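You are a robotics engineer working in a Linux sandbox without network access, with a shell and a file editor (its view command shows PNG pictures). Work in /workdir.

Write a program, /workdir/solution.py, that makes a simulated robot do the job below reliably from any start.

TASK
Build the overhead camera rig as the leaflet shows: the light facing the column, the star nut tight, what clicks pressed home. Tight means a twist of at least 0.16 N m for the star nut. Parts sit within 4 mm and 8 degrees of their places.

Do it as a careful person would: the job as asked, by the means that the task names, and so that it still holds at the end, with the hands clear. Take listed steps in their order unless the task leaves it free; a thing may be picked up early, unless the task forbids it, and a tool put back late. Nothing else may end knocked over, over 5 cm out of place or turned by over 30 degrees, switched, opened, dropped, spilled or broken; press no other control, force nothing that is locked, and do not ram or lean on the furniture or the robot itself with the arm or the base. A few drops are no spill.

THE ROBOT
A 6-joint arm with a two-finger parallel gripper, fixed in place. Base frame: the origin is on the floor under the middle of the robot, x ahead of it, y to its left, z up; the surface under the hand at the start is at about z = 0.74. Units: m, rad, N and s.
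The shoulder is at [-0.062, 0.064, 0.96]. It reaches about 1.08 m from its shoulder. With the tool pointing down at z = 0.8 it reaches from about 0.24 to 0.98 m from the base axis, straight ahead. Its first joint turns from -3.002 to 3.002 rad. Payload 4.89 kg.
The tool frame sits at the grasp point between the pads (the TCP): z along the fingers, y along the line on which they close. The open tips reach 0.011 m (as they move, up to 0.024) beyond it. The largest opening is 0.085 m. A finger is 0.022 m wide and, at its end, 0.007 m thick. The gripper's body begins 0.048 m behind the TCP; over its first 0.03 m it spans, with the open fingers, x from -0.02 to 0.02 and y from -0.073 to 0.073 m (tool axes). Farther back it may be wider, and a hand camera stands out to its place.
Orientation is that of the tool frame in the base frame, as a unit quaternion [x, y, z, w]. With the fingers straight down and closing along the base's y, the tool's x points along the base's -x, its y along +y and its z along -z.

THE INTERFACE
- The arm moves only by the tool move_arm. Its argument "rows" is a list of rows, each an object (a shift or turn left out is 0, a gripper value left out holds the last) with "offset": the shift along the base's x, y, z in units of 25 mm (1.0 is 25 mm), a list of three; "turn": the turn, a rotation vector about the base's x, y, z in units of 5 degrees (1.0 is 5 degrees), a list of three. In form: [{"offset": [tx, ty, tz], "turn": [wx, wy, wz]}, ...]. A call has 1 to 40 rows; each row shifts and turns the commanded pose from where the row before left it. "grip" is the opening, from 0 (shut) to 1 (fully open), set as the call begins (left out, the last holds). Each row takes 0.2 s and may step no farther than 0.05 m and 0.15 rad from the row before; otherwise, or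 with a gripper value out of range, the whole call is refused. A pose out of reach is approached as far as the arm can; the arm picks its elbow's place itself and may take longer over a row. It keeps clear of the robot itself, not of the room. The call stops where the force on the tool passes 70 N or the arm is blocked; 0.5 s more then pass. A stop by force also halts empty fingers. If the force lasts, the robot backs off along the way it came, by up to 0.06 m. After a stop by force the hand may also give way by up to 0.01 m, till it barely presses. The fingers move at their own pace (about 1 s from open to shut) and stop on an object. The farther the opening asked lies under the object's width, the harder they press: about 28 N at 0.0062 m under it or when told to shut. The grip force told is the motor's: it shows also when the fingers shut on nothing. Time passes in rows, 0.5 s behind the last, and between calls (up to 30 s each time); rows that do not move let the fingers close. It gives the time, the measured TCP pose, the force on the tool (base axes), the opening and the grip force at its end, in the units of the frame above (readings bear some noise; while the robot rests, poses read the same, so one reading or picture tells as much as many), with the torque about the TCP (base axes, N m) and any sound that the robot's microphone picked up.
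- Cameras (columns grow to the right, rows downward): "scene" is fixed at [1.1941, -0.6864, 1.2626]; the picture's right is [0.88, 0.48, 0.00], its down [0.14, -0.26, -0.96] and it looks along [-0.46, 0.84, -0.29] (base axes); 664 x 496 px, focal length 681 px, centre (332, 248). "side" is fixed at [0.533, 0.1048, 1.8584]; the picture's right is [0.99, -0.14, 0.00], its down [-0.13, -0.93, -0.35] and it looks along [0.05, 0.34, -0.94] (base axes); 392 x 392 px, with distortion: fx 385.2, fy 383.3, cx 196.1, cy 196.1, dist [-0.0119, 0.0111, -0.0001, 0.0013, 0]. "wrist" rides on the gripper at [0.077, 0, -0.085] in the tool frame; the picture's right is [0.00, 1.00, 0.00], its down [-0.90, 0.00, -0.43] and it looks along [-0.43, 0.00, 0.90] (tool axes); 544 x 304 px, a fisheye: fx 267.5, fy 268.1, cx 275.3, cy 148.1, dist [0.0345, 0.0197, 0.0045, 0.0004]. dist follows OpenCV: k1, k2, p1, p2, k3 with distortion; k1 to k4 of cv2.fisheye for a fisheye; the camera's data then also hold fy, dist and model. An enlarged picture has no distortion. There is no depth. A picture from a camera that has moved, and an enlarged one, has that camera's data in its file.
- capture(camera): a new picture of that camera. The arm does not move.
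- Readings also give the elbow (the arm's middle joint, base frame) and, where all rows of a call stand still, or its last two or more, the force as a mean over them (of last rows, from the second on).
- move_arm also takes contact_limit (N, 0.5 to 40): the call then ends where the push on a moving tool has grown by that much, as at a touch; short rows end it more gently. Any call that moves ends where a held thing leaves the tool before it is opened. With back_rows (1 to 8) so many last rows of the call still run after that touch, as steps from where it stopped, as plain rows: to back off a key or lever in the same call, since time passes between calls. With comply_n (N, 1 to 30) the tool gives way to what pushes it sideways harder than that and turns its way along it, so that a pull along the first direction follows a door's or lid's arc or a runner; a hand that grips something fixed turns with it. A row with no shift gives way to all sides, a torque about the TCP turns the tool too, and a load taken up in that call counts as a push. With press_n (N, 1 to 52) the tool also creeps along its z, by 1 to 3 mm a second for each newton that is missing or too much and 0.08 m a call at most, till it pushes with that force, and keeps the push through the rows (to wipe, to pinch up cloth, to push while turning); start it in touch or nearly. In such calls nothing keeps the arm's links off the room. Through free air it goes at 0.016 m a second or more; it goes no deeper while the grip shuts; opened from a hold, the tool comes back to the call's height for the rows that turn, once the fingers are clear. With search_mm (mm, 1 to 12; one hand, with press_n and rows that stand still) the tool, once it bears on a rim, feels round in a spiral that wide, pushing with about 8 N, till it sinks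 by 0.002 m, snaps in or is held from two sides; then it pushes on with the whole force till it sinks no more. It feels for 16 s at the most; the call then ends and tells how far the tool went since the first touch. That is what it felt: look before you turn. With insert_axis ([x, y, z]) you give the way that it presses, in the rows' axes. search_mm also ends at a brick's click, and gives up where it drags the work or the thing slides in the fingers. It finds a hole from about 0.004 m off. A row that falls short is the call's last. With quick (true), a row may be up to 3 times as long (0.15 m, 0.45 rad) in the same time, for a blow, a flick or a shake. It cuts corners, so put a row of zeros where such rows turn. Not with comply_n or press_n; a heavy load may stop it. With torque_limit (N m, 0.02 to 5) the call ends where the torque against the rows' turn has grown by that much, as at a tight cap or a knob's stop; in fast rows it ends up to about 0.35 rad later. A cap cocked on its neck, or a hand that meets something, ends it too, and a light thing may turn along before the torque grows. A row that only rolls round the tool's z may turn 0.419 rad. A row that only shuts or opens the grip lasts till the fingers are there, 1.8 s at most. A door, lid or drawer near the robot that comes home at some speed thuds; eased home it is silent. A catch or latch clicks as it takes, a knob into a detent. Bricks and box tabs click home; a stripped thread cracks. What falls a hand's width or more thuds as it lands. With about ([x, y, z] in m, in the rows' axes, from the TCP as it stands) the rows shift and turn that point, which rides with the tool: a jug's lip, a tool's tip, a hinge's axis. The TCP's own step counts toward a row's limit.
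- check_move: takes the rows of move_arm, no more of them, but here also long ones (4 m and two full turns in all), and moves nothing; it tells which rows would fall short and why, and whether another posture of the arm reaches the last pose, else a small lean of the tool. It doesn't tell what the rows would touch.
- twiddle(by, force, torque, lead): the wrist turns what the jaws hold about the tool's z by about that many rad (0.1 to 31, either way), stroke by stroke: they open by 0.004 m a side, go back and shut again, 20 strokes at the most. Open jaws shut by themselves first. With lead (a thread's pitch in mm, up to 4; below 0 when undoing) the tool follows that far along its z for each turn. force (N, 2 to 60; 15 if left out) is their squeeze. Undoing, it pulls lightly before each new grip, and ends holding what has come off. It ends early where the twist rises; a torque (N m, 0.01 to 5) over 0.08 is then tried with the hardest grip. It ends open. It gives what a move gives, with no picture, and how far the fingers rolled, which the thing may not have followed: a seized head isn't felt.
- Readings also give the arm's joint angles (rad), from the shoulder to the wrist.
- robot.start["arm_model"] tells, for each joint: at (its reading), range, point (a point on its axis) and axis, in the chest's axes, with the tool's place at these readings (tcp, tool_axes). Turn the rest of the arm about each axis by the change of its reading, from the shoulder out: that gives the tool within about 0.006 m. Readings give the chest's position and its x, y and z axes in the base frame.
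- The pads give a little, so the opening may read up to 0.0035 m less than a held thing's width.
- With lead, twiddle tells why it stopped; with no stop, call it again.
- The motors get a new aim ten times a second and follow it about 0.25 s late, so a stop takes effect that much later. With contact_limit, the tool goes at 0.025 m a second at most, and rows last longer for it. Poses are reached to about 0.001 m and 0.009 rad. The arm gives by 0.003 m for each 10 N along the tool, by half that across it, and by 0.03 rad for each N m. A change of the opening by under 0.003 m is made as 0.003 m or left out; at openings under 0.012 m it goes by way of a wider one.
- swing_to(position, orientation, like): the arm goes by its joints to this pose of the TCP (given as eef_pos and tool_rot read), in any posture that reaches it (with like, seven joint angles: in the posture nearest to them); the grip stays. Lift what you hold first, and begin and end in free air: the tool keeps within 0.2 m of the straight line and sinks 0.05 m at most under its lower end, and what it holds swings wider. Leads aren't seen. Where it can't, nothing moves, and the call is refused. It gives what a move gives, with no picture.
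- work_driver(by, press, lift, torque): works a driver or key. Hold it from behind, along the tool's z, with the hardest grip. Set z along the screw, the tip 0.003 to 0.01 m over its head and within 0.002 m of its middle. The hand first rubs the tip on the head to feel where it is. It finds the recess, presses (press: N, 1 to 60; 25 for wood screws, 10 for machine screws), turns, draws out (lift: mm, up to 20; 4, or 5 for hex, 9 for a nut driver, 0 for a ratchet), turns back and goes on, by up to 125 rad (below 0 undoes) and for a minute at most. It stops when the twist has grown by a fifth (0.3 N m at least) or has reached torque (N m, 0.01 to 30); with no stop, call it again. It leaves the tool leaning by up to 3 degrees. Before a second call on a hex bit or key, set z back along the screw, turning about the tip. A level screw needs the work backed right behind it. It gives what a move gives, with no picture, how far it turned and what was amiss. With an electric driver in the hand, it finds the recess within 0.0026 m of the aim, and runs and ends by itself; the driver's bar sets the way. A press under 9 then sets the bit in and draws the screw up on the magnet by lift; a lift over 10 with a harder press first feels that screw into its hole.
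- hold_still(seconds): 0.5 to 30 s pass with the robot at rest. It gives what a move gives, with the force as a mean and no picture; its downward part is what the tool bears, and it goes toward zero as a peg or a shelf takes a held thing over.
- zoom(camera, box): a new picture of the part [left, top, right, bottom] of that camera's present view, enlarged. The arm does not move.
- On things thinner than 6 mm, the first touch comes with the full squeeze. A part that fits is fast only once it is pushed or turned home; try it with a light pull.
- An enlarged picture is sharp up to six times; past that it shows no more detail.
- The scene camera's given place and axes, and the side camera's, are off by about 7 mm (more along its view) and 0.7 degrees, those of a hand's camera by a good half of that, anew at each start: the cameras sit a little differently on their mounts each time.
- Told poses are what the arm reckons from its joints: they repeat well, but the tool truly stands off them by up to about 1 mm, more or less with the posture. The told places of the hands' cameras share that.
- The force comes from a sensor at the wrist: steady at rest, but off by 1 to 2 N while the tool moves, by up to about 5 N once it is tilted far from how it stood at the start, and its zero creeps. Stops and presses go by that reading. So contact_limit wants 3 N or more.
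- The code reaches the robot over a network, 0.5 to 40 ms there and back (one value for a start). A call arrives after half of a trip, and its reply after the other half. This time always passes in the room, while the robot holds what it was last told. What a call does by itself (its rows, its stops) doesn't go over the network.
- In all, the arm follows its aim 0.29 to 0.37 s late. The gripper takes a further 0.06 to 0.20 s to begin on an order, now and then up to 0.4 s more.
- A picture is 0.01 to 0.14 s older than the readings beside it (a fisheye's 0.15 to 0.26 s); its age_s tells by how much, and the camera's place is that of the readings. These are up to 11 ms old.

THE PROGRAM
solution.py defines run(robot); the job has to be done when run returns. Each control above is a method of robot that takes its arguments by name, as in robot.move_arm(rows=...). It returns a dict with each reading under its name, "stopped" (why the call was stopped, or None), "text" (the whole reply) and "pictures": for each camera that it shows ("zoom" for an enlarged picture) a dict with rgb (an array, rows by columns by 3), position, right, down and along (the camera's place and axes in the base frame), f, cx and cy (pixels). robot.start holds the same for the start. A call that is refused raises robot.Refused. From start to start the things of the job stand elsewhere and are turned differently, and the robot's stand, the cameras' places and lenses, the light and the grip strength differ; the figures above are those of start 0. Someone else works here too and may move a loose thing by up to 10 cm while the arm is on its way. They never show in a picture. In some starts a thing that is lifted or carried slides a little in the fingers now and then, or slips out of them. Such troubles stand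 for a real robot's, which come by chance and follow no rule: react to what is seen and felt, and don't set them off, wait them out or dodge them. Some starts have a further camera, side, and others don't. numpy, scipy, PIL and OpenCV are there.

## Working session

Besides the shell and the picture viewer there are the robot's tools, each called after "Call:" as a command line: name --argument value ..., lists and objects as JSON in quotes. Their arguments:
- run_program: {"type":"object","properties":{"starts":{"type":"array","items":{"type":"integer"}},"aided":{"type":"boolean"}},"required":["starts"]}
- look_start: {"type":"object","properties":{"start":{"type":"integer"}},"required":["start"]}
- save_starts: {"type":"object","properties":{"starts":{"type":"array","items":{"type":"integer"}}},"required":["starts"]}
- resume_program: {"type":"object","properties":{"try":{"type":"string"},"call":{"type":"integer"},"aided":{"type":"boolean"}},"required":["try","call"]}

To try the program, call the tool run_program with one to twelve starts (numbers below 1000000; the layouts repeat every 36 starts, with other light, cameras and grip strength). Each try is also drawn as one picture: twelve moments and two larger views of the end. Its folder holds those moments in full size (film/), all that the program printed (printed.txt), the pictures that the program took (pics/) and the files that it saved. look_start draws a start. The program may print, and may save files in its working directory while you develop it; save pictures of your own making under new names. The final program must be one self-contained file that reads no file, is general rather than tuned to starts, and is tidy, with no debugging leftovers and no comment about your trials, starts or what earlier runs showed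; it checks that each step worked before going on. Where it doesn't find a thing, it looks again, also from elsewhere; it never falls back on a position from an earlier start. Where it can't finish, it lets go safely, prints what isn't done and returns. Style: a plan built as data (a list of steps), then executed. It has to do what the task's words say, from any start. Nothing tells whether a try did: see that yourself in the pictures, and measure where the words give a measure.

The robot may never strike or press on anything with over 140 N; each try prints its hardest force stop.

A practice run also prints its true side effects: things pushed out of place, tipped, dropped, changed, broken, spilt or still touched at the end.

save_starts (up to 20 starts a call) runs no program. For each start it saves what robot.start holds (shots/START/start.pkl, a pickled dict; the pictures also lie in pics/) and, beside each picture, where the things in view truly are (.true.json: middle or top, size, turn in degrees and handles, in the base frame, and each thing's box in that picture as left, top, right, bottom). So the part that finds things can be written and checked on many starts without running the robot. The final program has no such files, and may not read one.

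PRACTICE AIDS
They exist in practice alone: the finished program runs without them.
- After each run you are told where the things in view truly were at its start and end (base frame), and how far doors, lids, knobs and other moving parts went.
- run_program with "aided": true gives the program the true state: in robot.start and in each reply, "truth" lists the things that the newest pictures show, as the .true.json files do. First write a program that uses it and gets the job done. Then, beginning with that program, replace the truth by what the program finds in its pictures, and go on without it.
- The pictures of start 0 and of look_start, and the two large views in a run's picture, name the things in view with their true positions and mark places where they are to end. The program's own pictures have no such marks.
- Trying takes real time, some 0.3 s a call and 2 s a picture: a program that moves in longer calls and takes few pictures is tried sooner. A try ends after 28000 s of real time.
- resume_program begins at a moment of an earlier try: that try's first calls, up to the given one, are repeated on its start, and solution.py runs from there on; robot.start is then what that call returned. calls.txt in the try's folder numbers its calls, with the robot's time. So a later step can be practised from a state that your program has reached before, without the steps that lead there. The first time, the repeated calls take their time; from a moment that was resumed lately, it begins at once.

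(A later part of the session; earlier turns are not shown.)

```bash
cd /workdir; cat dev/f_motion.py; cat dev/b_arm.py
```

```text
# ---------------------------------------------------------------- moving

class Setback(Exception):
    """Something did not work as planned; the step may be tried again."""


Load = namedtuple('Load', 'part grip width')  # a part in the fingers, its pose in the tool frame, the opening that holds it


def finger_gap(tools, opening, world):
    balls = finger_balls(opening)
    return (world.distance(carry(tools, balls[:, :3]), 0.05) - balls[:, 3]).min(axis=-1)


class Hand:
    """The robot's latest readings and its moves."""

    def __init__(self, robot):
        self.robot, self.arm, self.rng = robot, Arm(robot.start), np.random.default_rng(1)
        self.load, self.clicks, self.pops, self.barred = None, 0, 0, []
        self.note(robot.start)
        self.eye, self.idle = Eye(robot.start['pictures']['wrist'], self.tool), self.wrench

    def note(self, reply):
        self.tool = pose(Rotation.from_quat(reply['tool_rot']).as_matrix(), reply['eef_pos'])
        self.q, self.width = np.delete(reply['joint angles'], 2), reply['width']
        self.wrench = np.array([reply.get('mean force', reply['wrist_force']), reply['ft_torque']])
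        self.squeeze, self.stopped = reply['gripper_force'], reply.get('stopped')
        self.listen(reply)

    def listen(self, reply):
        """Counts the joints heard letting go (pops), and those heard going home less these (clicks)."""
        heard = ' '.join(re.findall(r'heard: (.*)', reply.get('text', '')))
        self.pops += heard.count('pop')
        self.clicks += heard.count('snap') + heard.count('click') - heard.count('pop')

    @property
    def pull(self):
        return (self.idle - self.wrench)[0, 2]

    @property
    def twist(self):
        return (self.idle - self.wrench)[1] @ self.tool[:3, 2]

    def holds_load(self):
        return self.squeeze > (1 if self.load.part.squashed else 2) and self.width > self.load.width / 2

    def require_load(self):
        if not self.holds_load():
            raise Setback(f'the {self.load.part.name} has left the fingers')

    def call(self, control, **arguments):
        reply = getattr(self.robot, control)(**arguments)
        self.note(reply)
        if 'mean force' in reply and self.squeeze < 1:
            self.idle = self.wrench

    def rest(self, seconds=0.5):
        self.call('hold_still', seconds=seconds)

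    def grip(self, opening):
        self.call('move_arm', rows=[{}], grip=float(np.clip(opening / FULL_OPENING, 0, 1)))

    def cradle(self, opening):
        """Shuts the fingers to an opening on something soft and lets them come to rest; False if they do not."""
        self.grip(opening)
        readings = [(self.width, self.squeeze)]
        for _ in range(5):
            self.rest()
            readings.append((self.width, self.squeeze))
            if len(readings) > 2 and (np.ptp(readings[-3:], axis=0) < (1.2 * MM, 2)).all():
                return True
        return False

    def follow(self, tools, **options):
        """Takes the tool through these poses, one row each."""
        shifts, turns = steps_between(np.concatenate([self.tool[None], tools]))
        self.call('move_arm', rows=[{'offset': (shift / 0.025).tolist(), 'turn': (np.degrees(turn) / 5).tolist()}
                                    for shift, turn in zip(shifts, turns)], **options)

    def slide(self, goal, speed=0.1, **options):
        """Takes the tool straight to a pose."""
        shift, turn = goal[:3, 3] - self.tool[:3, 3], rotvec(goal[:3, :3] @ self.tool[:3, :3].T)
        count = int(np.clip(np.ceil(max(np.linalg.norm(shift) / (0.2 * speed), np.linalg.norm(turn) / 0.08)), 1, 40))
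        shares = np.arange(1, count + 1) / count
        self.follow(pose(spin(turn, shares) @ self.tool[:3, :3], self.tool[:3, 3] + shares[:, None] * shift), **options)

    def withdraw(self, distance):
        self.slide(shifted(self.tool, -distance * self.tool[:3, 2]), 0.06)

    def spread(self, world):
        """Opens the fingers as far as there is room."""
        openings = np.linspace(self.width, FULL_OPENING, 6)
        gaps = np.array([finger_gap(self.tool, opening, world) for opening in openings])
        self.grip(openings[np.minimum.accumulate(gaps) >= min(gaps[0], 3 * MM)][-1])

    def roll(self, angle, pace=0.13, advance=0, **options):
        """Turns the tool about its own axis, by `pace` a row, while it advances along it."""
        shares = np.linspace(0, 1, int(np.clip(np.ceil(abs(angle) / pace), 1, 40)) + 1)[1:]
        self.follow(self.tool @ pose(spin(Z, shares * angle), np.outer(shares, advance * Z)), **options)

    def bear(self, way, force, rows=4, **options):
        self.call('move_arm', rows=[{}] * rows, press_n=float(force), insert_axis=way.tolist(), **options)

    def push(self, way, most, enough):
        """Presses along a way, harder and harder, until that is enough or the tool slides on; then eases off."""
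        for force in np.append(np.arange(6, most - 1, 4), most):
            before = self.tool[:3, 3]
            self.bear(way, force)
            if enough() or (force > 16 and (self.tool[:3, 3] - before) @ way > 4 * MM):
                break
        self.bear(way, 1, rows=8)

    def tug(self, limit):
        """Pulls upward with up to this force: True if what the fingers hold stays, False if it comes along."""
        start = self.tool[2, 3]
        for _ in range(24):
            self.follow(np.array([shifted(self.tool, MM * Z)] * 3))
            if self.pull > limit:
                self.bear(-Z, 1, rows=8)
                return True
            if self.tool[2, 3] - start > 3 * MM:
                break
        return False

    def settle_at(self, goal):
        """Brings the tool to a nearby pose, closely."""
        for _ in range(2):
            distance, angle = apart(self.tool, goal)
            if distance > 0.5 * MM or angle > 0.006:
                self.slide(goal, 0.04)

    def gap(self, q, world):
        """The least free distance of arm, fingers and load in each posture."""
        tools = self.arm.tool(q)
        gap = np.minimum(self.arm.gap(q, world), finger_gap(tools, self.width, world))
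        if self.load:
            hull = carry(tools @ self.load.grip, self.load.part.hull)
            gap = np.minimum(gap, np.minimum(world.distance(hull, 0.05), self.arm.forearm_gap(q, hull)).min(axis=-1))
        return gap

    def roomy(self, q, world):
        """Which postures leave room to open and shut the fingers."""
        gaps = [finger_gap(self.arm.tool(q), opening, world) for opening in (0, FULL_OPENING / 2)]
        return np.min([self.gap(q, world) - 0.008, *gaps], axis=0) > 0.01

    def effort(self, q):
        return np.abs(q - self.q) @ (1, 1, 1, 0.6, 0.6, 0.35)

    def path_cost(self, path, world, table):
        """The cost of a way through these postures; infinite if it comes too near anything."""
        legs = [np.linspace(a, b, 3 + int(np.abs(b - a) @ (40, 40, 30, 20, 15, 8))) for a, b in zip(path, path[1:])]
        q = np.concatenate(legs)
        for barred in self.barred:
            off = np.abs(q - barred).max(axis=1)
            if off.min() < min(0.12, 0.9 * off[0]):
                return np.inf
        track, gap = self.arm.tool(q)[:, :3, 3], self.gap(q, world)
        travel = np.r_[0, np.cumsum(np.linalg.norm(np.diff(track, axis=0), axis=1))]
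        needed = np.minimum(gap[0] + 0.15 * travel, gap[-1] + 0.15 * (travel[-1] - travel)) - 3 * MM
        if (gap < np.minimum(needed, 0.02)).any():
            return np.inf
        overhang = np.maximum(-0.28 - carry(inv(table), track)[:, 1], 0).max() if self.load else 0
        return np.abs(np.diff(path, axis=0)).max(axis=1).sum() + 0.7 * len(legs) + 3 * travel[-1] + 20 * overhang

    def detour(self, goal, table, shares, wildness):
        """Random postures at these shares of the way to the goal, drawn up and away from the wall."""
        low, high = np.array([(0, -0.08, 0), (0, 0.02, 0.1)]) + wildness * np.array([(-0.2, -0.25, 0), (0.2, 0, 0.25)])
        aside = self.rng.uniform(low, high) + 0.3 * wildness * self.rng.uniform(low, high, (len(shares), 3))
        q = self.q + np.outer(shares, goal - self.q)
        q[:, 3:] += self.rng.normal(size=(len(q), 3)) * 0.6 * wildness * self.rng.random()
        line = self.tool[:3, 3] + np.outer(shares, self.arm.tool(goal)[:3, 3] - self.tool[:3, 3])
        return self.arm.joints(pose(self.arm.tool(q)[:, :3, :3], line + aside @ table[:3, :3].T))

    def route(self, goal, world, table):
        """Postures that lead to the goal through free air, or None."""
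        best, found = (self.path_cost([self.q, goal], world, table), [goal]), 0
        if best[0] < np.inf and not self.load:
            return best[1]
        for attempt in range(600):
            shares = [(0.5,), (0,), (1,), (0, 1), (0.15, 0.85), (0, 0.5, 1)][attempt % 6]
            vias = self.detour(goal, table, shares, min(attempt / 200, 1) * self.rng.random() ** 0.5)
            if (self.arm.slack(vias) < 0).any() or self.gap(vias, world).min() < 0.01:
                continue
            cost = self.path_cost([self.q, *vias, goal], world, table)
            best, found = min(best, (cost, [*vias, goal]), key=lambda option: option[0]), found + (cost < np.inf)
            if found >= 6 or (found and attempt > 60):
                break
        return best[1] if best[0] < np.inf else None

    def way_out(self, q, world):
        """A posture with more room, a short straight way from q; None if q has room or there is none."""
        T, gap = self.arm.tool(q), self.gap(q, world)
        if gap > 0.012:
            return None
        lengths, ways = np.linspace(0.005, 0.06, 12), np.r_[sphere_points(120)[:70], [Z, -T[:3, 2]]]
        options = self.arm.joints(pose(T[:3, :3], T[:3, 3] + ways[:, None] * lengths[:, None]))
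        usable = (self.arm.slack(options) > 0) & (np.abs(options - q).max(axis=-1) < 0.6)
        gaps = np.where(usable, self.gap(np.where(usable[..., None], options, q), world), -1)
        worth = np.where(np.minimum.accumulate(gaps, axis=1) > gap - 0.5 * MM, np.minimum(gaps, 0.02) - 0.08 * lengths, -1)
        return options.reshape(-1, 6)[worth.argmax()] if worth.max() > gap else None

    def travel(self, goal, world, table):
        """Goes to a posture through free air, feeling its way out of and into tight places; False if there is no way."""
        exit, entry = self.way_out(self.q, world), self.way_out(goal, world)
        if exit is not None:
            self.feel_to(self.arm.tool(exit))
        for _ in range(6):
            path = self.route(goal if entry is None else entry, world, table)
            if path is None:
                break
            if all(self.swing(q) for q in path):
                if entry is not None:
                    self.feel_to(self.arm.tool(goal))
                return True
        return False

    def feel_to(self, goal, limit=8):
        """Slides to a pose; on meeting something, backs off a little."""
        start = self.tool
        self.slide(goal, 0.025, contact_limit=limit)
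        if self.stopped:
            reason = self.stopped
            self.slide(shifted(self.tool, 0.5 * (start - self.tool)[:3, 3]), 0.04)
            raise Setback(f'the hand was stopped: {reason}')

    def swing(self, q):
        """Goes to a posture with all joints moving evenly; False if the arm will not go that way."""
        way = self.arm.tool(np.linspace(self.q, q, 21))
        shifts, turns = steps_between(way)
        count = int(np.ceil(20 * max(np.linalg.norm(shifts, axis=1).max() / 0.04, np.linalg.norm(turns, axis=1).max() / 0.12)))
        for leg in np.array_split(np.linspace(self.q, q, count + 3)[1:], 1 + count // 36):
            paces = np.cumsum([0.3, 0.7] + [1] * (len(leg) - 2) + [0.7, 0.3])
            self.follow(self.arm.tool(self.q + np.outer(paces / paces[-1], leg[-1] - self.q)))
            if self.load:
                self.require_load()
            if self.stopped or np.abs(self.q - leg[-1]).max() > 0.1:
                self.barred.append(self.q + 0.12 * unit(q - self.q))
                if re.search('force|blocked', self.stopped or ''):
                    raise Setback(f'the arm was stopped on its way: {self.stopped}')
                return False
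        return True

    def postures(self, tools):
        """The tool poses that can be used: their indices and their joint angles."""
        q = self.arm.joints(tools)
        usable = np.flatnonzero(self.arm.slack(q) > 0)
        return usable, q[usable]

    def snap(self, points):
        """An enlarged picture of these points from where the hand is."""
        lens = self.eye.lens
        spots = pixels(lens, carry(inv(nudged(self.tool @ self.eye.mount, self.eye.error)), points))
        size = np.array(lens['rgb'].shape[1::-1])
        low, high = np.clip([spots.min(axis=0), spots.max(axis=0)], 0, size)
        half = np.clip((high - low).max() / 2 + 8, 55, size[1] / 2)
        middle = np.clip((low + high) / 2, half, size - half)
        reply = self.robot.zoom(camera='wrist', box=[int(v) for v in np.r_[middle - half, middle + half]])
        self.listen(reply)
        return View(reply['pictures']['zoom'], self.eye, self.width)

    def look(self, points, distance, world, table, hiders, elevations=(35, 50, 65, 80), unlike=()):
        """Goes where the camera sees these points, from a side unlike the given views', and takes a picture."""
        target = points.mean(axis=0)
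        up, around = np.radians(np.meshgrid(elevations, np.arange(0, 360, 20))).reshape(2, -1)
        sides = np.c_[np.cos(up) * np.cos(around), np.cos(up) * np.sin(around), np.sin(up)]
        eyes = np.concatenate([target + sides * distance * far for far in (1, 1.35, 1.9)])
        hiders = hiders.between(target, 0.1 + np.ptp(points, axis=0).max(), eyes)
        cost = np.array([8 * hiders.hide(points, eye).mean() for eye in eyes]) + np.add.outer([0, 1, 3], 1.5 * (up > max(1.3, up.min() + 0.6))).ravel()
        for view in unlike:
            cost += 6 * ramp(angle_between(eyes - target, view.camera[:3, 3] - target), 0.3 + 0.09 / distance, 0.2)
        aims = (spin(Z, np.radians(np.arange(0, 360, 20)))[:, None] @ spin(X, np.array([-0.15, 0.1]))).reshape(-1, 3, 3)
        cameras = pose(frame(target - eyes, X + 0.01 * Y)[:, None] @ aims, eyes[:, None]).reshape(-1, 4, 4)
        which, q = self.postures(cameras @ inv(self.eye.mount))
        seen = carry(inv(cameras[which]), points)
        right, down = np.abs(seen[..., 0]) / seen[..., 2], seen[..., 1] / seen[..., 2]
        lost = (np.abs(down) > 0.55) | (right > 0.6) | ((down > 0.14) & (right > self.width * 3.5 - 0.03))
        cost = cost[which // len(aims)] + 8 * lost.mean(axis=1) + self.effort(q) + 2 * ramp(self.arm.slack(q), 0.15, 0)
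        order, tries = np.argsort(cost), 0
        for chunk in np.array_split(order, 1 + len(order) // 150):
            for k in chunk[self.roomy(q[chunk], world)][:3] if len(chunk) else ():
                if self.travel(q[k], world, table):
                    self.rest()
                    return self.snap(points)
                tries += 1
            if tries > 5:
                break
        return None

# ---------------------------------------------------------------- the arm

UPPER_ARM, FOREARM, WRIST_SIDE, WRIST_STEP, HAND_LENGTH = 0.425, 0.392, 0.134, 0.100, 0.242
TOOL_AT_ZERO = np.array([[-1., 0, 0], [0, 0, 1], [0, 1, 0]])
FULL_OPENING = 0.085
MAST_SIDE = -1.82  # past this angle of the first joint the upright arm meets the mast on its stand


def tip_reach(opening):
    """How far the finger tips stand beyond the TCP at an opening."""
    return 0.024 - 0.05715 + np.sqrt(0.05715 ** 2 - np.maximum(np.asarray(opening) / 2 - 0.0062, 0) ** 2)


def finger_balls(opening):
    """The fingers and their links as balls (x, y, z, radius) in the tool frame."""
    half, tip = opening / 2 / MM, tip_reach(opening) / MM
    balls = [(x, half + 3.5, tip - z, 3.5) for x in (-8, 0, 8) for z in (3, 9, 16, 24, 32)]
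    balls += [(x, half + 9.5, tip - z, 4.5) for x in (-3.5, 3.5) for z in (10, 17, 25, 33)]
    balls += [(x, half + y, tip - z, 8) for x in (-7, 7) for y, z in ((9, 44), (25, 51))]
    knee, hip = np.array([half + 25, tip - 51]), np.array([55 + half * 0.28, -65 - half * 0.55])
    balls += [(x, *(knee + (hip - knee) * t), 9) for x in (-10, 10) for t in (0.35, 0.7, 1)]
    balls += [(x, 13 + (half - 4) * t, -78 + (tip + 34) * t, 8) for x in (-11, 11) for t in (0.4, 0.7)]
    balls = np.array(balls) * MM
    return np.vstack([balls, balls * (1, -1, 1, 1)])


HAND_BALLS = MM * np.array(
    [(0, y, -66, 17) for y in (-14, 0, 14)] + [(0, y, -87, 22) for y in (-40, -20, 0, 20, 40)]
    + [(0, 0, z, 41) for z in range(-125, -200, -20)] + [(0, 0, z, 52) for z in range(-210, -280, -20)]
    + [(-42, 0, z, 20) for z in (-98, -112)] + [(83, 0, -102, 23), (58, 0, -117, 12)])
OUTER_BALLS = HAND_BALLS[[3, 7, 8, 10, 16, 17, 18]]  # those that may fold onto the forearm


class Arm:
    """Closed-form kinematics of the six joints."""

    def __init__(self, start):
        model = start['arm_model']
        self.base = np.add(start['chest position'], model['point'][0])
        self.low, self.high = np.delete(model['range'], 2, axis=0).T

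    def links(self, q):
        """Tool pose, and the elbow, the two wrist points and the sideways axis."""
        q = np.asarray(q)
        heading, bend = spin(Z, q[..., 0]), q[..., 1] + q[..., 2]
        ahead, side = heading[..., 0], heading[..., 1]
        elbow = self.base + UPPER_ARM * (np.sin(q[..., 1:2]) * ahead + np.cos(q[..., 1:2]) * Z)
        wrist = elbow + FOREARM * (np.sin(bend)[..., None] * ahead + np.cos(bend)[..., None] * Z)
        pitched = heading @ spin(Y, bend - q[..., 3])
        centre = wrist + WRIST_SIDE * side + WRIST_STEP * pitched[..., 0]
        rot = pitched @ spin(X, -q[..., 4]) @ spin(Y, q[..., 5]) @ TOOL_AT_ZERO
        return pose(rot, centre + HAND_LENGTH * rot[..., 2]), elbow, wrist, centre, side

    def tool(self, q):
        return self.links(q)[0]

    def joints(self, T):
        """Joint angles for tool poses, with the elbow up and the wrist on the side on which it starts; NaN out of reach."""
        w = T[..., :3, 3] - HAND_LENGTH * T[..., :3, 2] - self.base
        radius = np.hypot(w[..., 0], w[..., 1])
        with np.errstate(invalid='ignore'):
            q0 = np.arctan2(w[..., 1], w[..., 0]) - np.arcsin(WRIST_SIDE / radius)
            M = spin(Z, -np.nan_to_num(q0)) @ T[..., :3, :3] @ TOOL_AT_ZERO.T
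            q4 = np.arccos(np.clip(M[..., 1, 1], -1, 1))
            pitch = np.arctan2(-M[..., 0, 1], -M[..., 2, 1])
            q5 = np.arctan2(-M[..., 1, 0], M[..., 1, 2])
            out = np.sqrt(radius ** 2 - WRIST_SIDE ** 2) - WRIST_STEP * np.cos(pitch)
            up = w[..., 2] + WRIST_STEP * np.sin(pitch)
            q2 = np.arccos((out ** 2 + up ** 2 - UPPER_ARM ** 2 - FOREARM ** 2) / (2 * UPPER_ARM * FOREARM))
            q1 = np.arctan2(out, up) - np.arctan2(FOREARM * np.sin(q2), UPPER_ARM + FOREARM * np.cos(q2))
            q3 = (q1 + q2 - pitch - self.low[3] + 0.1) % (2 * np.pi) + self.low[3] - 0.1
        return np.stack([q0, q1, q2, q3, q4, q5], axis=-1)

    def slack(self, q):
        """How far a posture is from joint ends, singular postures and the robot's body (rad); negative if it cannot be used."""
        ends = np.minimum(q - self.low, self.high - q).min(axis=-1) - 0.03
        straight = np.minimum(q[..., 2] - 0.25, np.sin(q[..., 4]) - 0.25)
        body = np.minimum(q[..., 0] - MAST_SIDE + 0.08 * ramp(q[..., 1], 0.1, 0.4), 2.7 - q[..., 2])
        return np.nan_to_num(np.min([ends, straight, body], axis=0), nan=-1)

    def forearm_gap(self, q, points):
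        """How far points (..., n, 3) keep from the forearm in each posture."""
        _, elbow, wrist, _, _ = self.links(q)
        along, offsets = (wrist - elbow)[..., None, :], points - elbow[..., None, :]
        share = np.clip((offsets * along).sum(axis=-1) / FOREARM ** 2, 0, 1)
        return np.linalg.norm(offsets - share[..., None] * along, axis=-1) - (0.07 - 0.012 * share)

    def gap(self, q, world):
        """How far the arm and the hand's body keep from the world, and the hand from the forearm, less a margin."""
        T, elbow, wrist, centre, side = self.links(q)
        corner = wrist + WRIST_SIDE * side
        chain = [(elbow + (wrist - elbow) * t, 0.078 - 0.01 * t) for t in np.linspace(0, 1, 9)]
        chain += [(wrist + side * s, 0.066) for s in (-0.035, 0.035, 0.07)] + [(wrist + side * 0.1, 0.06)]
        chain += [(corner + (centre - corner) * t, 0.055) for t in (-0.3, 0.1, 0.45, 0.75)]
        centres = np.concatenate([np.stack([c for c, _ in chain], axis=-2), carry(T, HAND_BALLS[:, :3])], axis=-2)
        gaps = world.distance(centres, 0.12) - np.r_[[r for _, r in chain], HAND_BALLS[:, 3]]
        own = self.forearm_gap(q, carry(T, OUTER_BALLS[:, :3])) - OUTER_BALLS[:, 3]
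        return np.minimum(gaps.min(axis=-1) - 4 * MM, own.min(axis=-1) - 16 * MM)
```

```bash
cd /workdir; cat dev/i_eyes.py; cat dev/head.py; cat dev/a_geo.py; ls runs | tail -30; ls runs/034_start12*
```

```text
# ---------------------------------------------------------------- looking at the work

GOOD_FIT, STEADY = 0.42, np.r_[COARSE, FINE[-3:]]


class Scout:
    """Finds and measures things with the hand camera, and keeps the bench's notes up to date."""

    def __init__(self, hand, bench):
        self.hand, self.bench, self.rng = hand, bench, hand.rng
        self.overview, self.wrong = [], []

    def caution(self, height, margin):
        """The room, with everything on the table up to this height taken as filled."""
        return self.bench.room(margin) + Solids.box((-0.6, -0.35, 0), (0.6, 0, height)).at(self.bench.table)

    def survey(self, world):
        """Overlapping views of the whole table, from other sides than the last time."""
        hand, table, views = self.hand, self.bench.table, []
        for x in np.linspace(-0.48, 0.48, 7) * (-1 if (inv(table) @ hand.tool)[0, 3] > 0 else 1):
            patch = carry(table, grid(x + np.linspace(-0.15, 0.15, 4), np.linspace(-0.33, 0.015, 5), [0.01]))
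            view = hand.look(patch, 0.37, world, table, self.bench.hiders(*LOOSE), (62, 72, 82), views[-1:] + self.overview)
            views += [view] if view else []
        if not views:
            raise Setback('there is no way to see the table')
        self.overview = views
        return views

    def explore(self):
        """Finds the table, the stand, the hand camera's error and every part."""
        hand, bench = self.hand, self.bench
        hand.grip(FULL_OPENING)
        views = self.survey(self.caution(0.13, 0.025))
        hand.eye.cast = colour_cast([view.rgb for view in views])
        rough = find_table([view.picture for view in views], hand.arm.base).pose
        bench.table = refine(TABLE, rough, views, blurs=np.r_[10, 8, 6, 4, 3, 2] * MM, tie=FLAT).pose
        fits = search(STAND, views, bench.feet(0.008, bench.table[:3, 3], 0.5), self.rng, count=3)
        if not fits:
            raise Setback('the stand is not to be seen')
        stand, close = fits[0], []
        points = carry(stand.pose, grid(np.linspace(-0.11, 0.11, 4), np.linspace(-0.06, 0.06, 3), [0.03]))
        for _ in range(8):
            view = hand.look(points, 0.24, self.caution(0.13, 0.01), bench.table, bench.room(), (45, 60, 80), close)
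            close += [view] if view else []
            if len(close) >= 5:
                stand = calibrate(stand.pose, close, self.rng)
                if stand.quality > 0.62:
                    break
        if len(close) < 5 or stand.quality < 0.55:
            hand.eye.error = np.zeros(6)
            raise Setback('the views of the stand do not agree')
        bench.table = levelled(refine(TABLE, bench.table, views, blurs=np.r_[6, 4, 3, 2] * MM, tie=FLAT).pose)
        bench.poses[STAND] = stand.pose
        for board in BOARDS:
            fits = search(board, views, bench.feet(0.012), self.rng, bench.hiders(), count=4)
            if fits:
                bench.poses[board] = refine(board, levelled(fits[0].pose), views, bench.hiders(), tie=FLAT).pose
        bench.identify(LOOSE, views, bench.feet(), self.rng)

    def stand_back(self):
        """Takes the hand well above the table's front edge."""
        hand, table, world = self.hand, self.bench.table, self.bench.obstacles()
        spots = carry(table, grid(np.linspace(-0.4, 0.4, 9), [-0.3], [0.36]))
        _, q = hand.postures(pose(spin(Z, np.arange(8) * np.pi / 4)[:, None] @ INVERTED, spots).reshape(-1, 4, 4))
        q = q[hand.gap(q, world) > 0.03]
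        if not any(hand.travel(goal, world, table) for goal in q[np.argsort(hand.effort(q))][:12:2]):
            raise Setback('there is no free way back')

    def look_around(self):
        """Finds the stand and all loose parts anew."""
        bench = self.bench
        self.stand_back()
        self.hand.grip(FULL_OPENING)
        height = max(0.13, *(carry(bench.poses[part], part.hull)[:, 2].max() - TABLE_HEIGHT for part in bench.rig))
        views = self.survey(self.caution(height, 4 * MM))
        hiders = bench.room()
        noted = refine(STAND, bench.poses[STAND], views, hiders, tie=FLAT)
        feet = bench.feet(0.008, bench.poses[STAND][:3, 3], 0.15) * (1, 1, 0) + TABLE_HEIGHT * Z
        found = max([noted] + search(STAND, views, feet, self.rng, hiders, count=3), key=lambda fit: fit.quality)
        bench.move(STAND, noted.pose if noted.quality > 0.9 * found.quality else levelled(found.pose))
        bench.identify([part for part in LOOSE if part not in bench.built_on(STAND)], views, bench.feet(), self.rng, self.wrong)

    def inspect(self, part, points=None, count=2, unlike=(), through=None):
        """Close views of a part, or of some points in its frame, from different sides."""
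        bench, views = self.bench, []
        if not self.hand.load and self.hand.width < FULL_OPENING - 3 * MM:
            self.hand.spread(bench.obstacles())
        points = carry(bench.poses[part], part.hull[::3] if points is None else points)
        distance = max(0.17, 1.1 * np.ptp(points, axis=0).max())
        for _ in range(count):
            view = self.hand.look(points, distance, bench.obstacles(), bench.table, bench.hiders(part, through), unlike=[*unlike, *views])
            views += [view] if view else []
        if not views:
            raise Setback(f'there is no way to see the {part.name}')
        return views

    def best_fit(self, part, views):
        """The part's pose near where it was noted, in whichever way it rests."""
        bench = self.bench
        guess, hiders = bench.poses[part], bench.hiders(part)
        fits = [refine(part, guess, views, hiders)] + sift(part, scattered(part, guess, self.rng, 10, 25), views, self.rng, hiders, 2)
        fits += search(part, views, bench.feet(0.005, part.middle(guess), 0.04), self.rng, hiders, count=4)
        fit = max(fits, key=lambda fit: bench.likelihood(part, fit))
        return refine(part, part.righted(fit.pose), views, hiders, FINE)

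    def locate(self, part):
        """Measures a loose part closely, and looks around again if it is not as noted; returns the views."""
        bench = self.bench
        for attempt in range(5):
            if part in bench.poses:
                views = self.inspect(part)
                fit = self.best_fit(part, views)
                if 0.6 * GOOD_FIT < fit.quality < GOOD_FIT:
                    bench.poses[part] = fit.pose
                    views = self.inspect(part, unlike=views)
                    fit = self.best_fit(part, views)
                if fit.quality > GOOD_FIT - 0.03 * attempt:
                    bench.poses[part] = fit.pose
                    return views + self.orient_light(views) if part is LIGHT else views
                bench.last_seen[part] = bench.poses.pop(part)
                self.wrong = self.wrong[-2:] + [(part, bench.last_seen[part])]
            self.look_around()
        self.wrong = []
        raise Setback(f'the {part.name} is not to be found')

    def orient_light(self, views):
        """Notes which of the light's faces has the dots; returns the further views that this took."""
        bench, more = self.bench, []
        for _ in range(4):
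            vote = light_vote(bench.poses[LIGHT], views + more, bench.hiders(LIGHT))
            if abs(vote) > 0.2:
                bench.poses[LIGHT] = bench.poses[LIGHT] @ turned(Z, 180 * (vote < 0))
                return more
            more += self.inspect(LIGHT, count=1, unlike=views + more)
        raise Setback('neither face of the light is to be seen')

    def measure_stand(self):
        """Measures the stand and moves the notes of the whole rig with it."""
        bench = self.bench
        for _ in range(3):
            views = self.inspect(STAND, grid(np.linspace(-0.11, 0.11, 4), np.linspace(-0.07, 0.07, 3), [0.02]))
            hiders, guess = bench.hiders(STAND), bench.poses[STAND]
            fits = sift(STAND, scattered(STAND, guess, self.rng, (20, 20, 0), (0, 0, 10)), views, self.rng, hiders, 2)
            fit = max((refine(STAND, levelled(T), views, hiders, tie=FLAT) for T in [guess] + [fit.pose for fit in fits]),
                      key=lambda fit: fit.quality)
            if fit.quality > 0.5:
                return bench.move(STAND, fit.pose)
            self.look_around()
        raise Setback('the stand is not to be found')

    def follow_up(self, base, views):
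        """Measures a part of the rig anew, if the views show enough of it; False if they don't show it as expected."""
        bench, hiders = self.bench, self.bench.hiders(base)
        if base in (CAMERA, MICROPHONE):
            tie = leeway(0.7, (0.4, 0.4, 4)) if self.follow_up(BOOM, views) else leeway((3, 3, 0.7), (1, 1, 4))
            fit = refine(base, base.aligned(bench.seat(STEP_FOR[base]), bench.poses[base]), views, bench.hiders(base), STEADY, tie)
        else:
            guess, tie = bench.poses[base], FLAT if base is STAND else leeway((4, 4, 0.7), (1, 1, 3))
            others = scattered(base, guess, self.rng, 6, (1.5, 1.5, 2), count=1500)
            others = others[distinct(base, others, likeness(base, others, views, 1.5 * MM), 3, 3 * MM)]
            fits = [refine(base, levelled(T) if base is STAND else T, views, hiders, STEADY, tie) for T in [guess, *others]]
            fit = max([fits[0]] + [fit for fit in fits[1:] if fit.quality > 1.15 * fits[0].quality], key=lambda fit: fit.quality)
        if fit.quality < GOOD_FIT - 0.08 or fit.shown < 80:
            return False
        bench.move(base, fit.pose)
        return True

    def surroundings(self, step, within):
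        """Points of the rig near a step's seat, in the frame of the part that takes it."""
        bench, seat = self.bench, (np.array(step.at) + step.depth * Z) * MM
        points = step.onto.hull
        if step.onto in (CAMERA, MICROPHONE):
            points = np.r_[points, carry(inv(bench.poses[step.onto]) @ bench.poses[BOOM], BOOM.hull)]
        return points[np.linalg.norm(points - seat, axis=1) < within]

    def measure_seat(self, step):
        """Measures the place that takes the step's part; False if the part that offers it is not to be seen there."""
        views = self.inspect(step.onto, self.surroundings(step, 0.09))
        if self.follow_up(step.onto, views):
            return True
        self.measure_stand()
        return self.follow_up(step.onto, self.inspect(step.onto, self.surroundings(step, 0.12), 3, views))

    def check_load(self, points=()):
        """Measures how the part sits in the fingers; returns the view, which also shows the given points."""
        hand, (part, grip, _) = self.hand, self.hand.load
        hand.rest()
        hand.require_load()
        if part.squashed:
            part, grip = part.squashed, part.aligned(grip, turned(Z, 89))
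        guess, hiders, blurs = hand.tool @ grip, self.bench.hiders(), STEADY[2:]
        near = carry(guess, part.hull[np.linalg.norm(carry(grip, part.hull), axis=1) < 0.09])
        view = hand.snap(np.concatenate([near, np.reshape(points, (-1, 3))]))
        tie = leeway((3, 0.5, 3), (0.7, 4, 0.7), grip[:3, :3].T)
        fit = refine(part, guess, [view], hiders, blurs, tie)
        slips = scattered(part, guess, self.rng, (10, 0, 10), (0, 25, 0), hand.tool[:3, :3])
        slips = slips[distinct(part, slips, likeness(part, slips, [view], 1.5 * MM), 5, 3 * MM)]
        for other in (refine(part, T, [view], hiders, blurs, tie) for T in slips):
            if other.quality > 1.15 * fit.quality + 0.03 and other.shown > 0.5 * fit.shown:
                fit = other
        hand.load = hand.load._replace(grip=inv(hand.tool) @ fit.pose)
        return view

    def misfit(self, step, T):
        """How a pose of the step's part lies to its seat: offset across, height, tilt, turn."""
        seat = self.bench.seat(step)
        relative = inv(seat) @ step.part.aligned(T, seat)
        turn = 0 if step.twist else abs(np.arctan2(relative[1, 0], relative[0, 0]))
        return np.hypot(*relative[:2, 3]), relative[2, 3], angle_between(relative[:3, 2], Z), turn

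    def view_seat(self, step):
        """Views of the step's part in its seat and of what bears it."""
        seated = step.part.hull[::3] + np.array(step.at) * MM
        return self.inspect(step.onto, np.r_[seated, self.surroundings(step, 0.06)[::2]], through=step.part)

    def sits(self, step, views, proven=False):
        """Whether the views show the step's part in its seat; notes its pose. For a proven part only a clear misfit counts."""
        bench, part = self.bench, step.part
        doubt = 1 if self.follow_up(step.onto, views) else 2.5
        seat, hiders = bench.seat(step), bench.hiders(part)
        starts = [seat @ turned(Z, degrees) for degrees in ((0, 20, 40) if step.twist else (0,))]
        tie = leeway((1.5 * doubt, 1.5 * doubt, 1.5), (2, 2, 4) if part is BOOM else (1, 1, 6))
        home = max((refine(part, T, views, hiders, STEADY, tie) for T in starts), key=lambda fit: fit.quality)
        astray = sift(part, scattered(part, seat, self.rng, 8, 12), views, self.rng, hiders, 2)
        fit = max([home] + [fit._replace(quality=fit.quality / 1.2) for fit in astray], key=lambda fit: fit.quality)
        T = part.righted(fit.pose) if step.twist else part.aligned(part.righted(fit.pose), seat)
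        bench.poses[part] = T @ turned(Z, 180) if part is LIGHT and light_vote(T, views, hiders) < -0.2 else T
        across, height, tilt, turn = self.misfit(step, bench.poses[part])
        error = max(np.hypot(across / doubt, height) / (3.3 * MM), max(tilt, turn) / np.radians(6.5), 0.3 / max(fit.quality, 0.01))
        return error < (1.6 if proven else 1)
"""Builds the overhead camera rig: finds each part with the hand camera, seats it, and checks that it sits."""
import re
from collections import namedtuple
from copy import copy
from functools import cache, cached_property

import cv2
import numpy as np
from scipy.spatial.transform import Rotation


# ---------------------------------------------------------------- geometry

MM = 0.001
X, Y, Z = np.eye(3)


def unit(v):
    v = np.asarray(v, float)
    return v / (np.linalg.norm(v, axis=-1, keepdims=True) + 1e-12)


def pose(rot=None, at=(0, 0, 0)):
    """4x4 transform(s) from rotation matrices and positions."""
    rot, at = np.eye(3) if rot is None else np.asarray(rot), np.asarray(at, float)
    T = np.zeros(np.broadcast_shapes(rot.shape[:-2], at.shape[:-1]) + (4, 4))
    T[..., :3, :3], T[..., :3, 3], T[..., 3, 3] = rot, at, 1
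    return T


def spin(axis, angle):
    """Rotation matrix (or matrices) about an axis."""
    vec = np.asarray(angle, float)[..., None] * np.asarray(axis, float)
    size = np.linalg.norm(vec, axis=-1)[..., None, None]
    cross = np.cross(np.eye(3), vec[..., None, :])
    return np.eye(3) + np.sinc(size / np.pi) * cross + np.sinc(size / 2 / np.pi) ** 2 / 2 * cross @ cross


def turned(axis, degrees):
    return pose(spin(axis, np.radians(degrees)))


def shifted(T, offset):
    T = np.array(T)
    T[..., :3, 3] += offset
    return T


def inv(T):
    rot = np.swapaxes(T[..., :3, :3], -1, -2)
    return pose(rot, -np.einsum('...ij,...j->...i', rot, T[..., :3, 3]))


def carry(T, points):
    """Points (n, 3) through one transform, or through a stack of them."""
    return points @ np.swapaxes(T[..., :3, :3], -1, -2) + T[..., None, :3, 3]


def rotvec(rot):
    return Rotation.from_matrix(rot).as_rotvec()


def nudged(T, step):
    """T moved by a small step (shift, turn) given in its own axes."""
    return T @ pose(Rotation.from_rotvec(step[3:]).as_matrix(), step[:3])


def apart(A, B):
    """Distance and angle between two poses."""
    return np.linalg.norm(A[:3, 3] - B[:3, 3]), np.linalg.norm(rotvec(A[:3, :3] @ B[:3, :3].T))


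def steps_between(poses):
    """The shifts and turns that lead from each pose to the next."""
    return np.diff(poses[:, :3, 3], axis=0), rotvec(poses[1:, :3, :3] @ poses[:-1, :3, :3].transpose(0, 2, 1))


def frame(z, x_hint):
    """Rotation with the given z axis and its x axis as near the hint as it can be."""
    z = unit(z)
    x = unit(x_hint - z * np.sum(z * x_hint, axis=-1, keepdims=True))
    return np.stack(np.broadcast_arrays(x, np.cross(z, x), z), axis=-1)


def grid(xs, ys, zs):
    return np.stack(np.meshgrid(xs, ys, zs), axis=-1).reshape(-1, 3)


def ramp(values, low, high):
    return np.clip((values - low) / (high - low), 0, 1)


def angle_between(a, b):
    return np.arccos(np.clip(np.sum(unit(a) * unit(b), axis=-1), -1, 1))

024_start0
024_start2
024_start4
025_start0
026_start0
027_start0
027_start1
027_start12
027_start2
027_start3
027_start5
027_start6
027_start7
028_start0
029_start7
030_start7
031_start1
032_start12
033_start0
033_start1
033_start12
033_start16
033_start3
033_start7
034_start0
034_start1
034_start12
034_start16
034_start3
034_start7
calls.txt
film
film.png
log.pkl
log.txt
pics
printed.txt
solution.py
```

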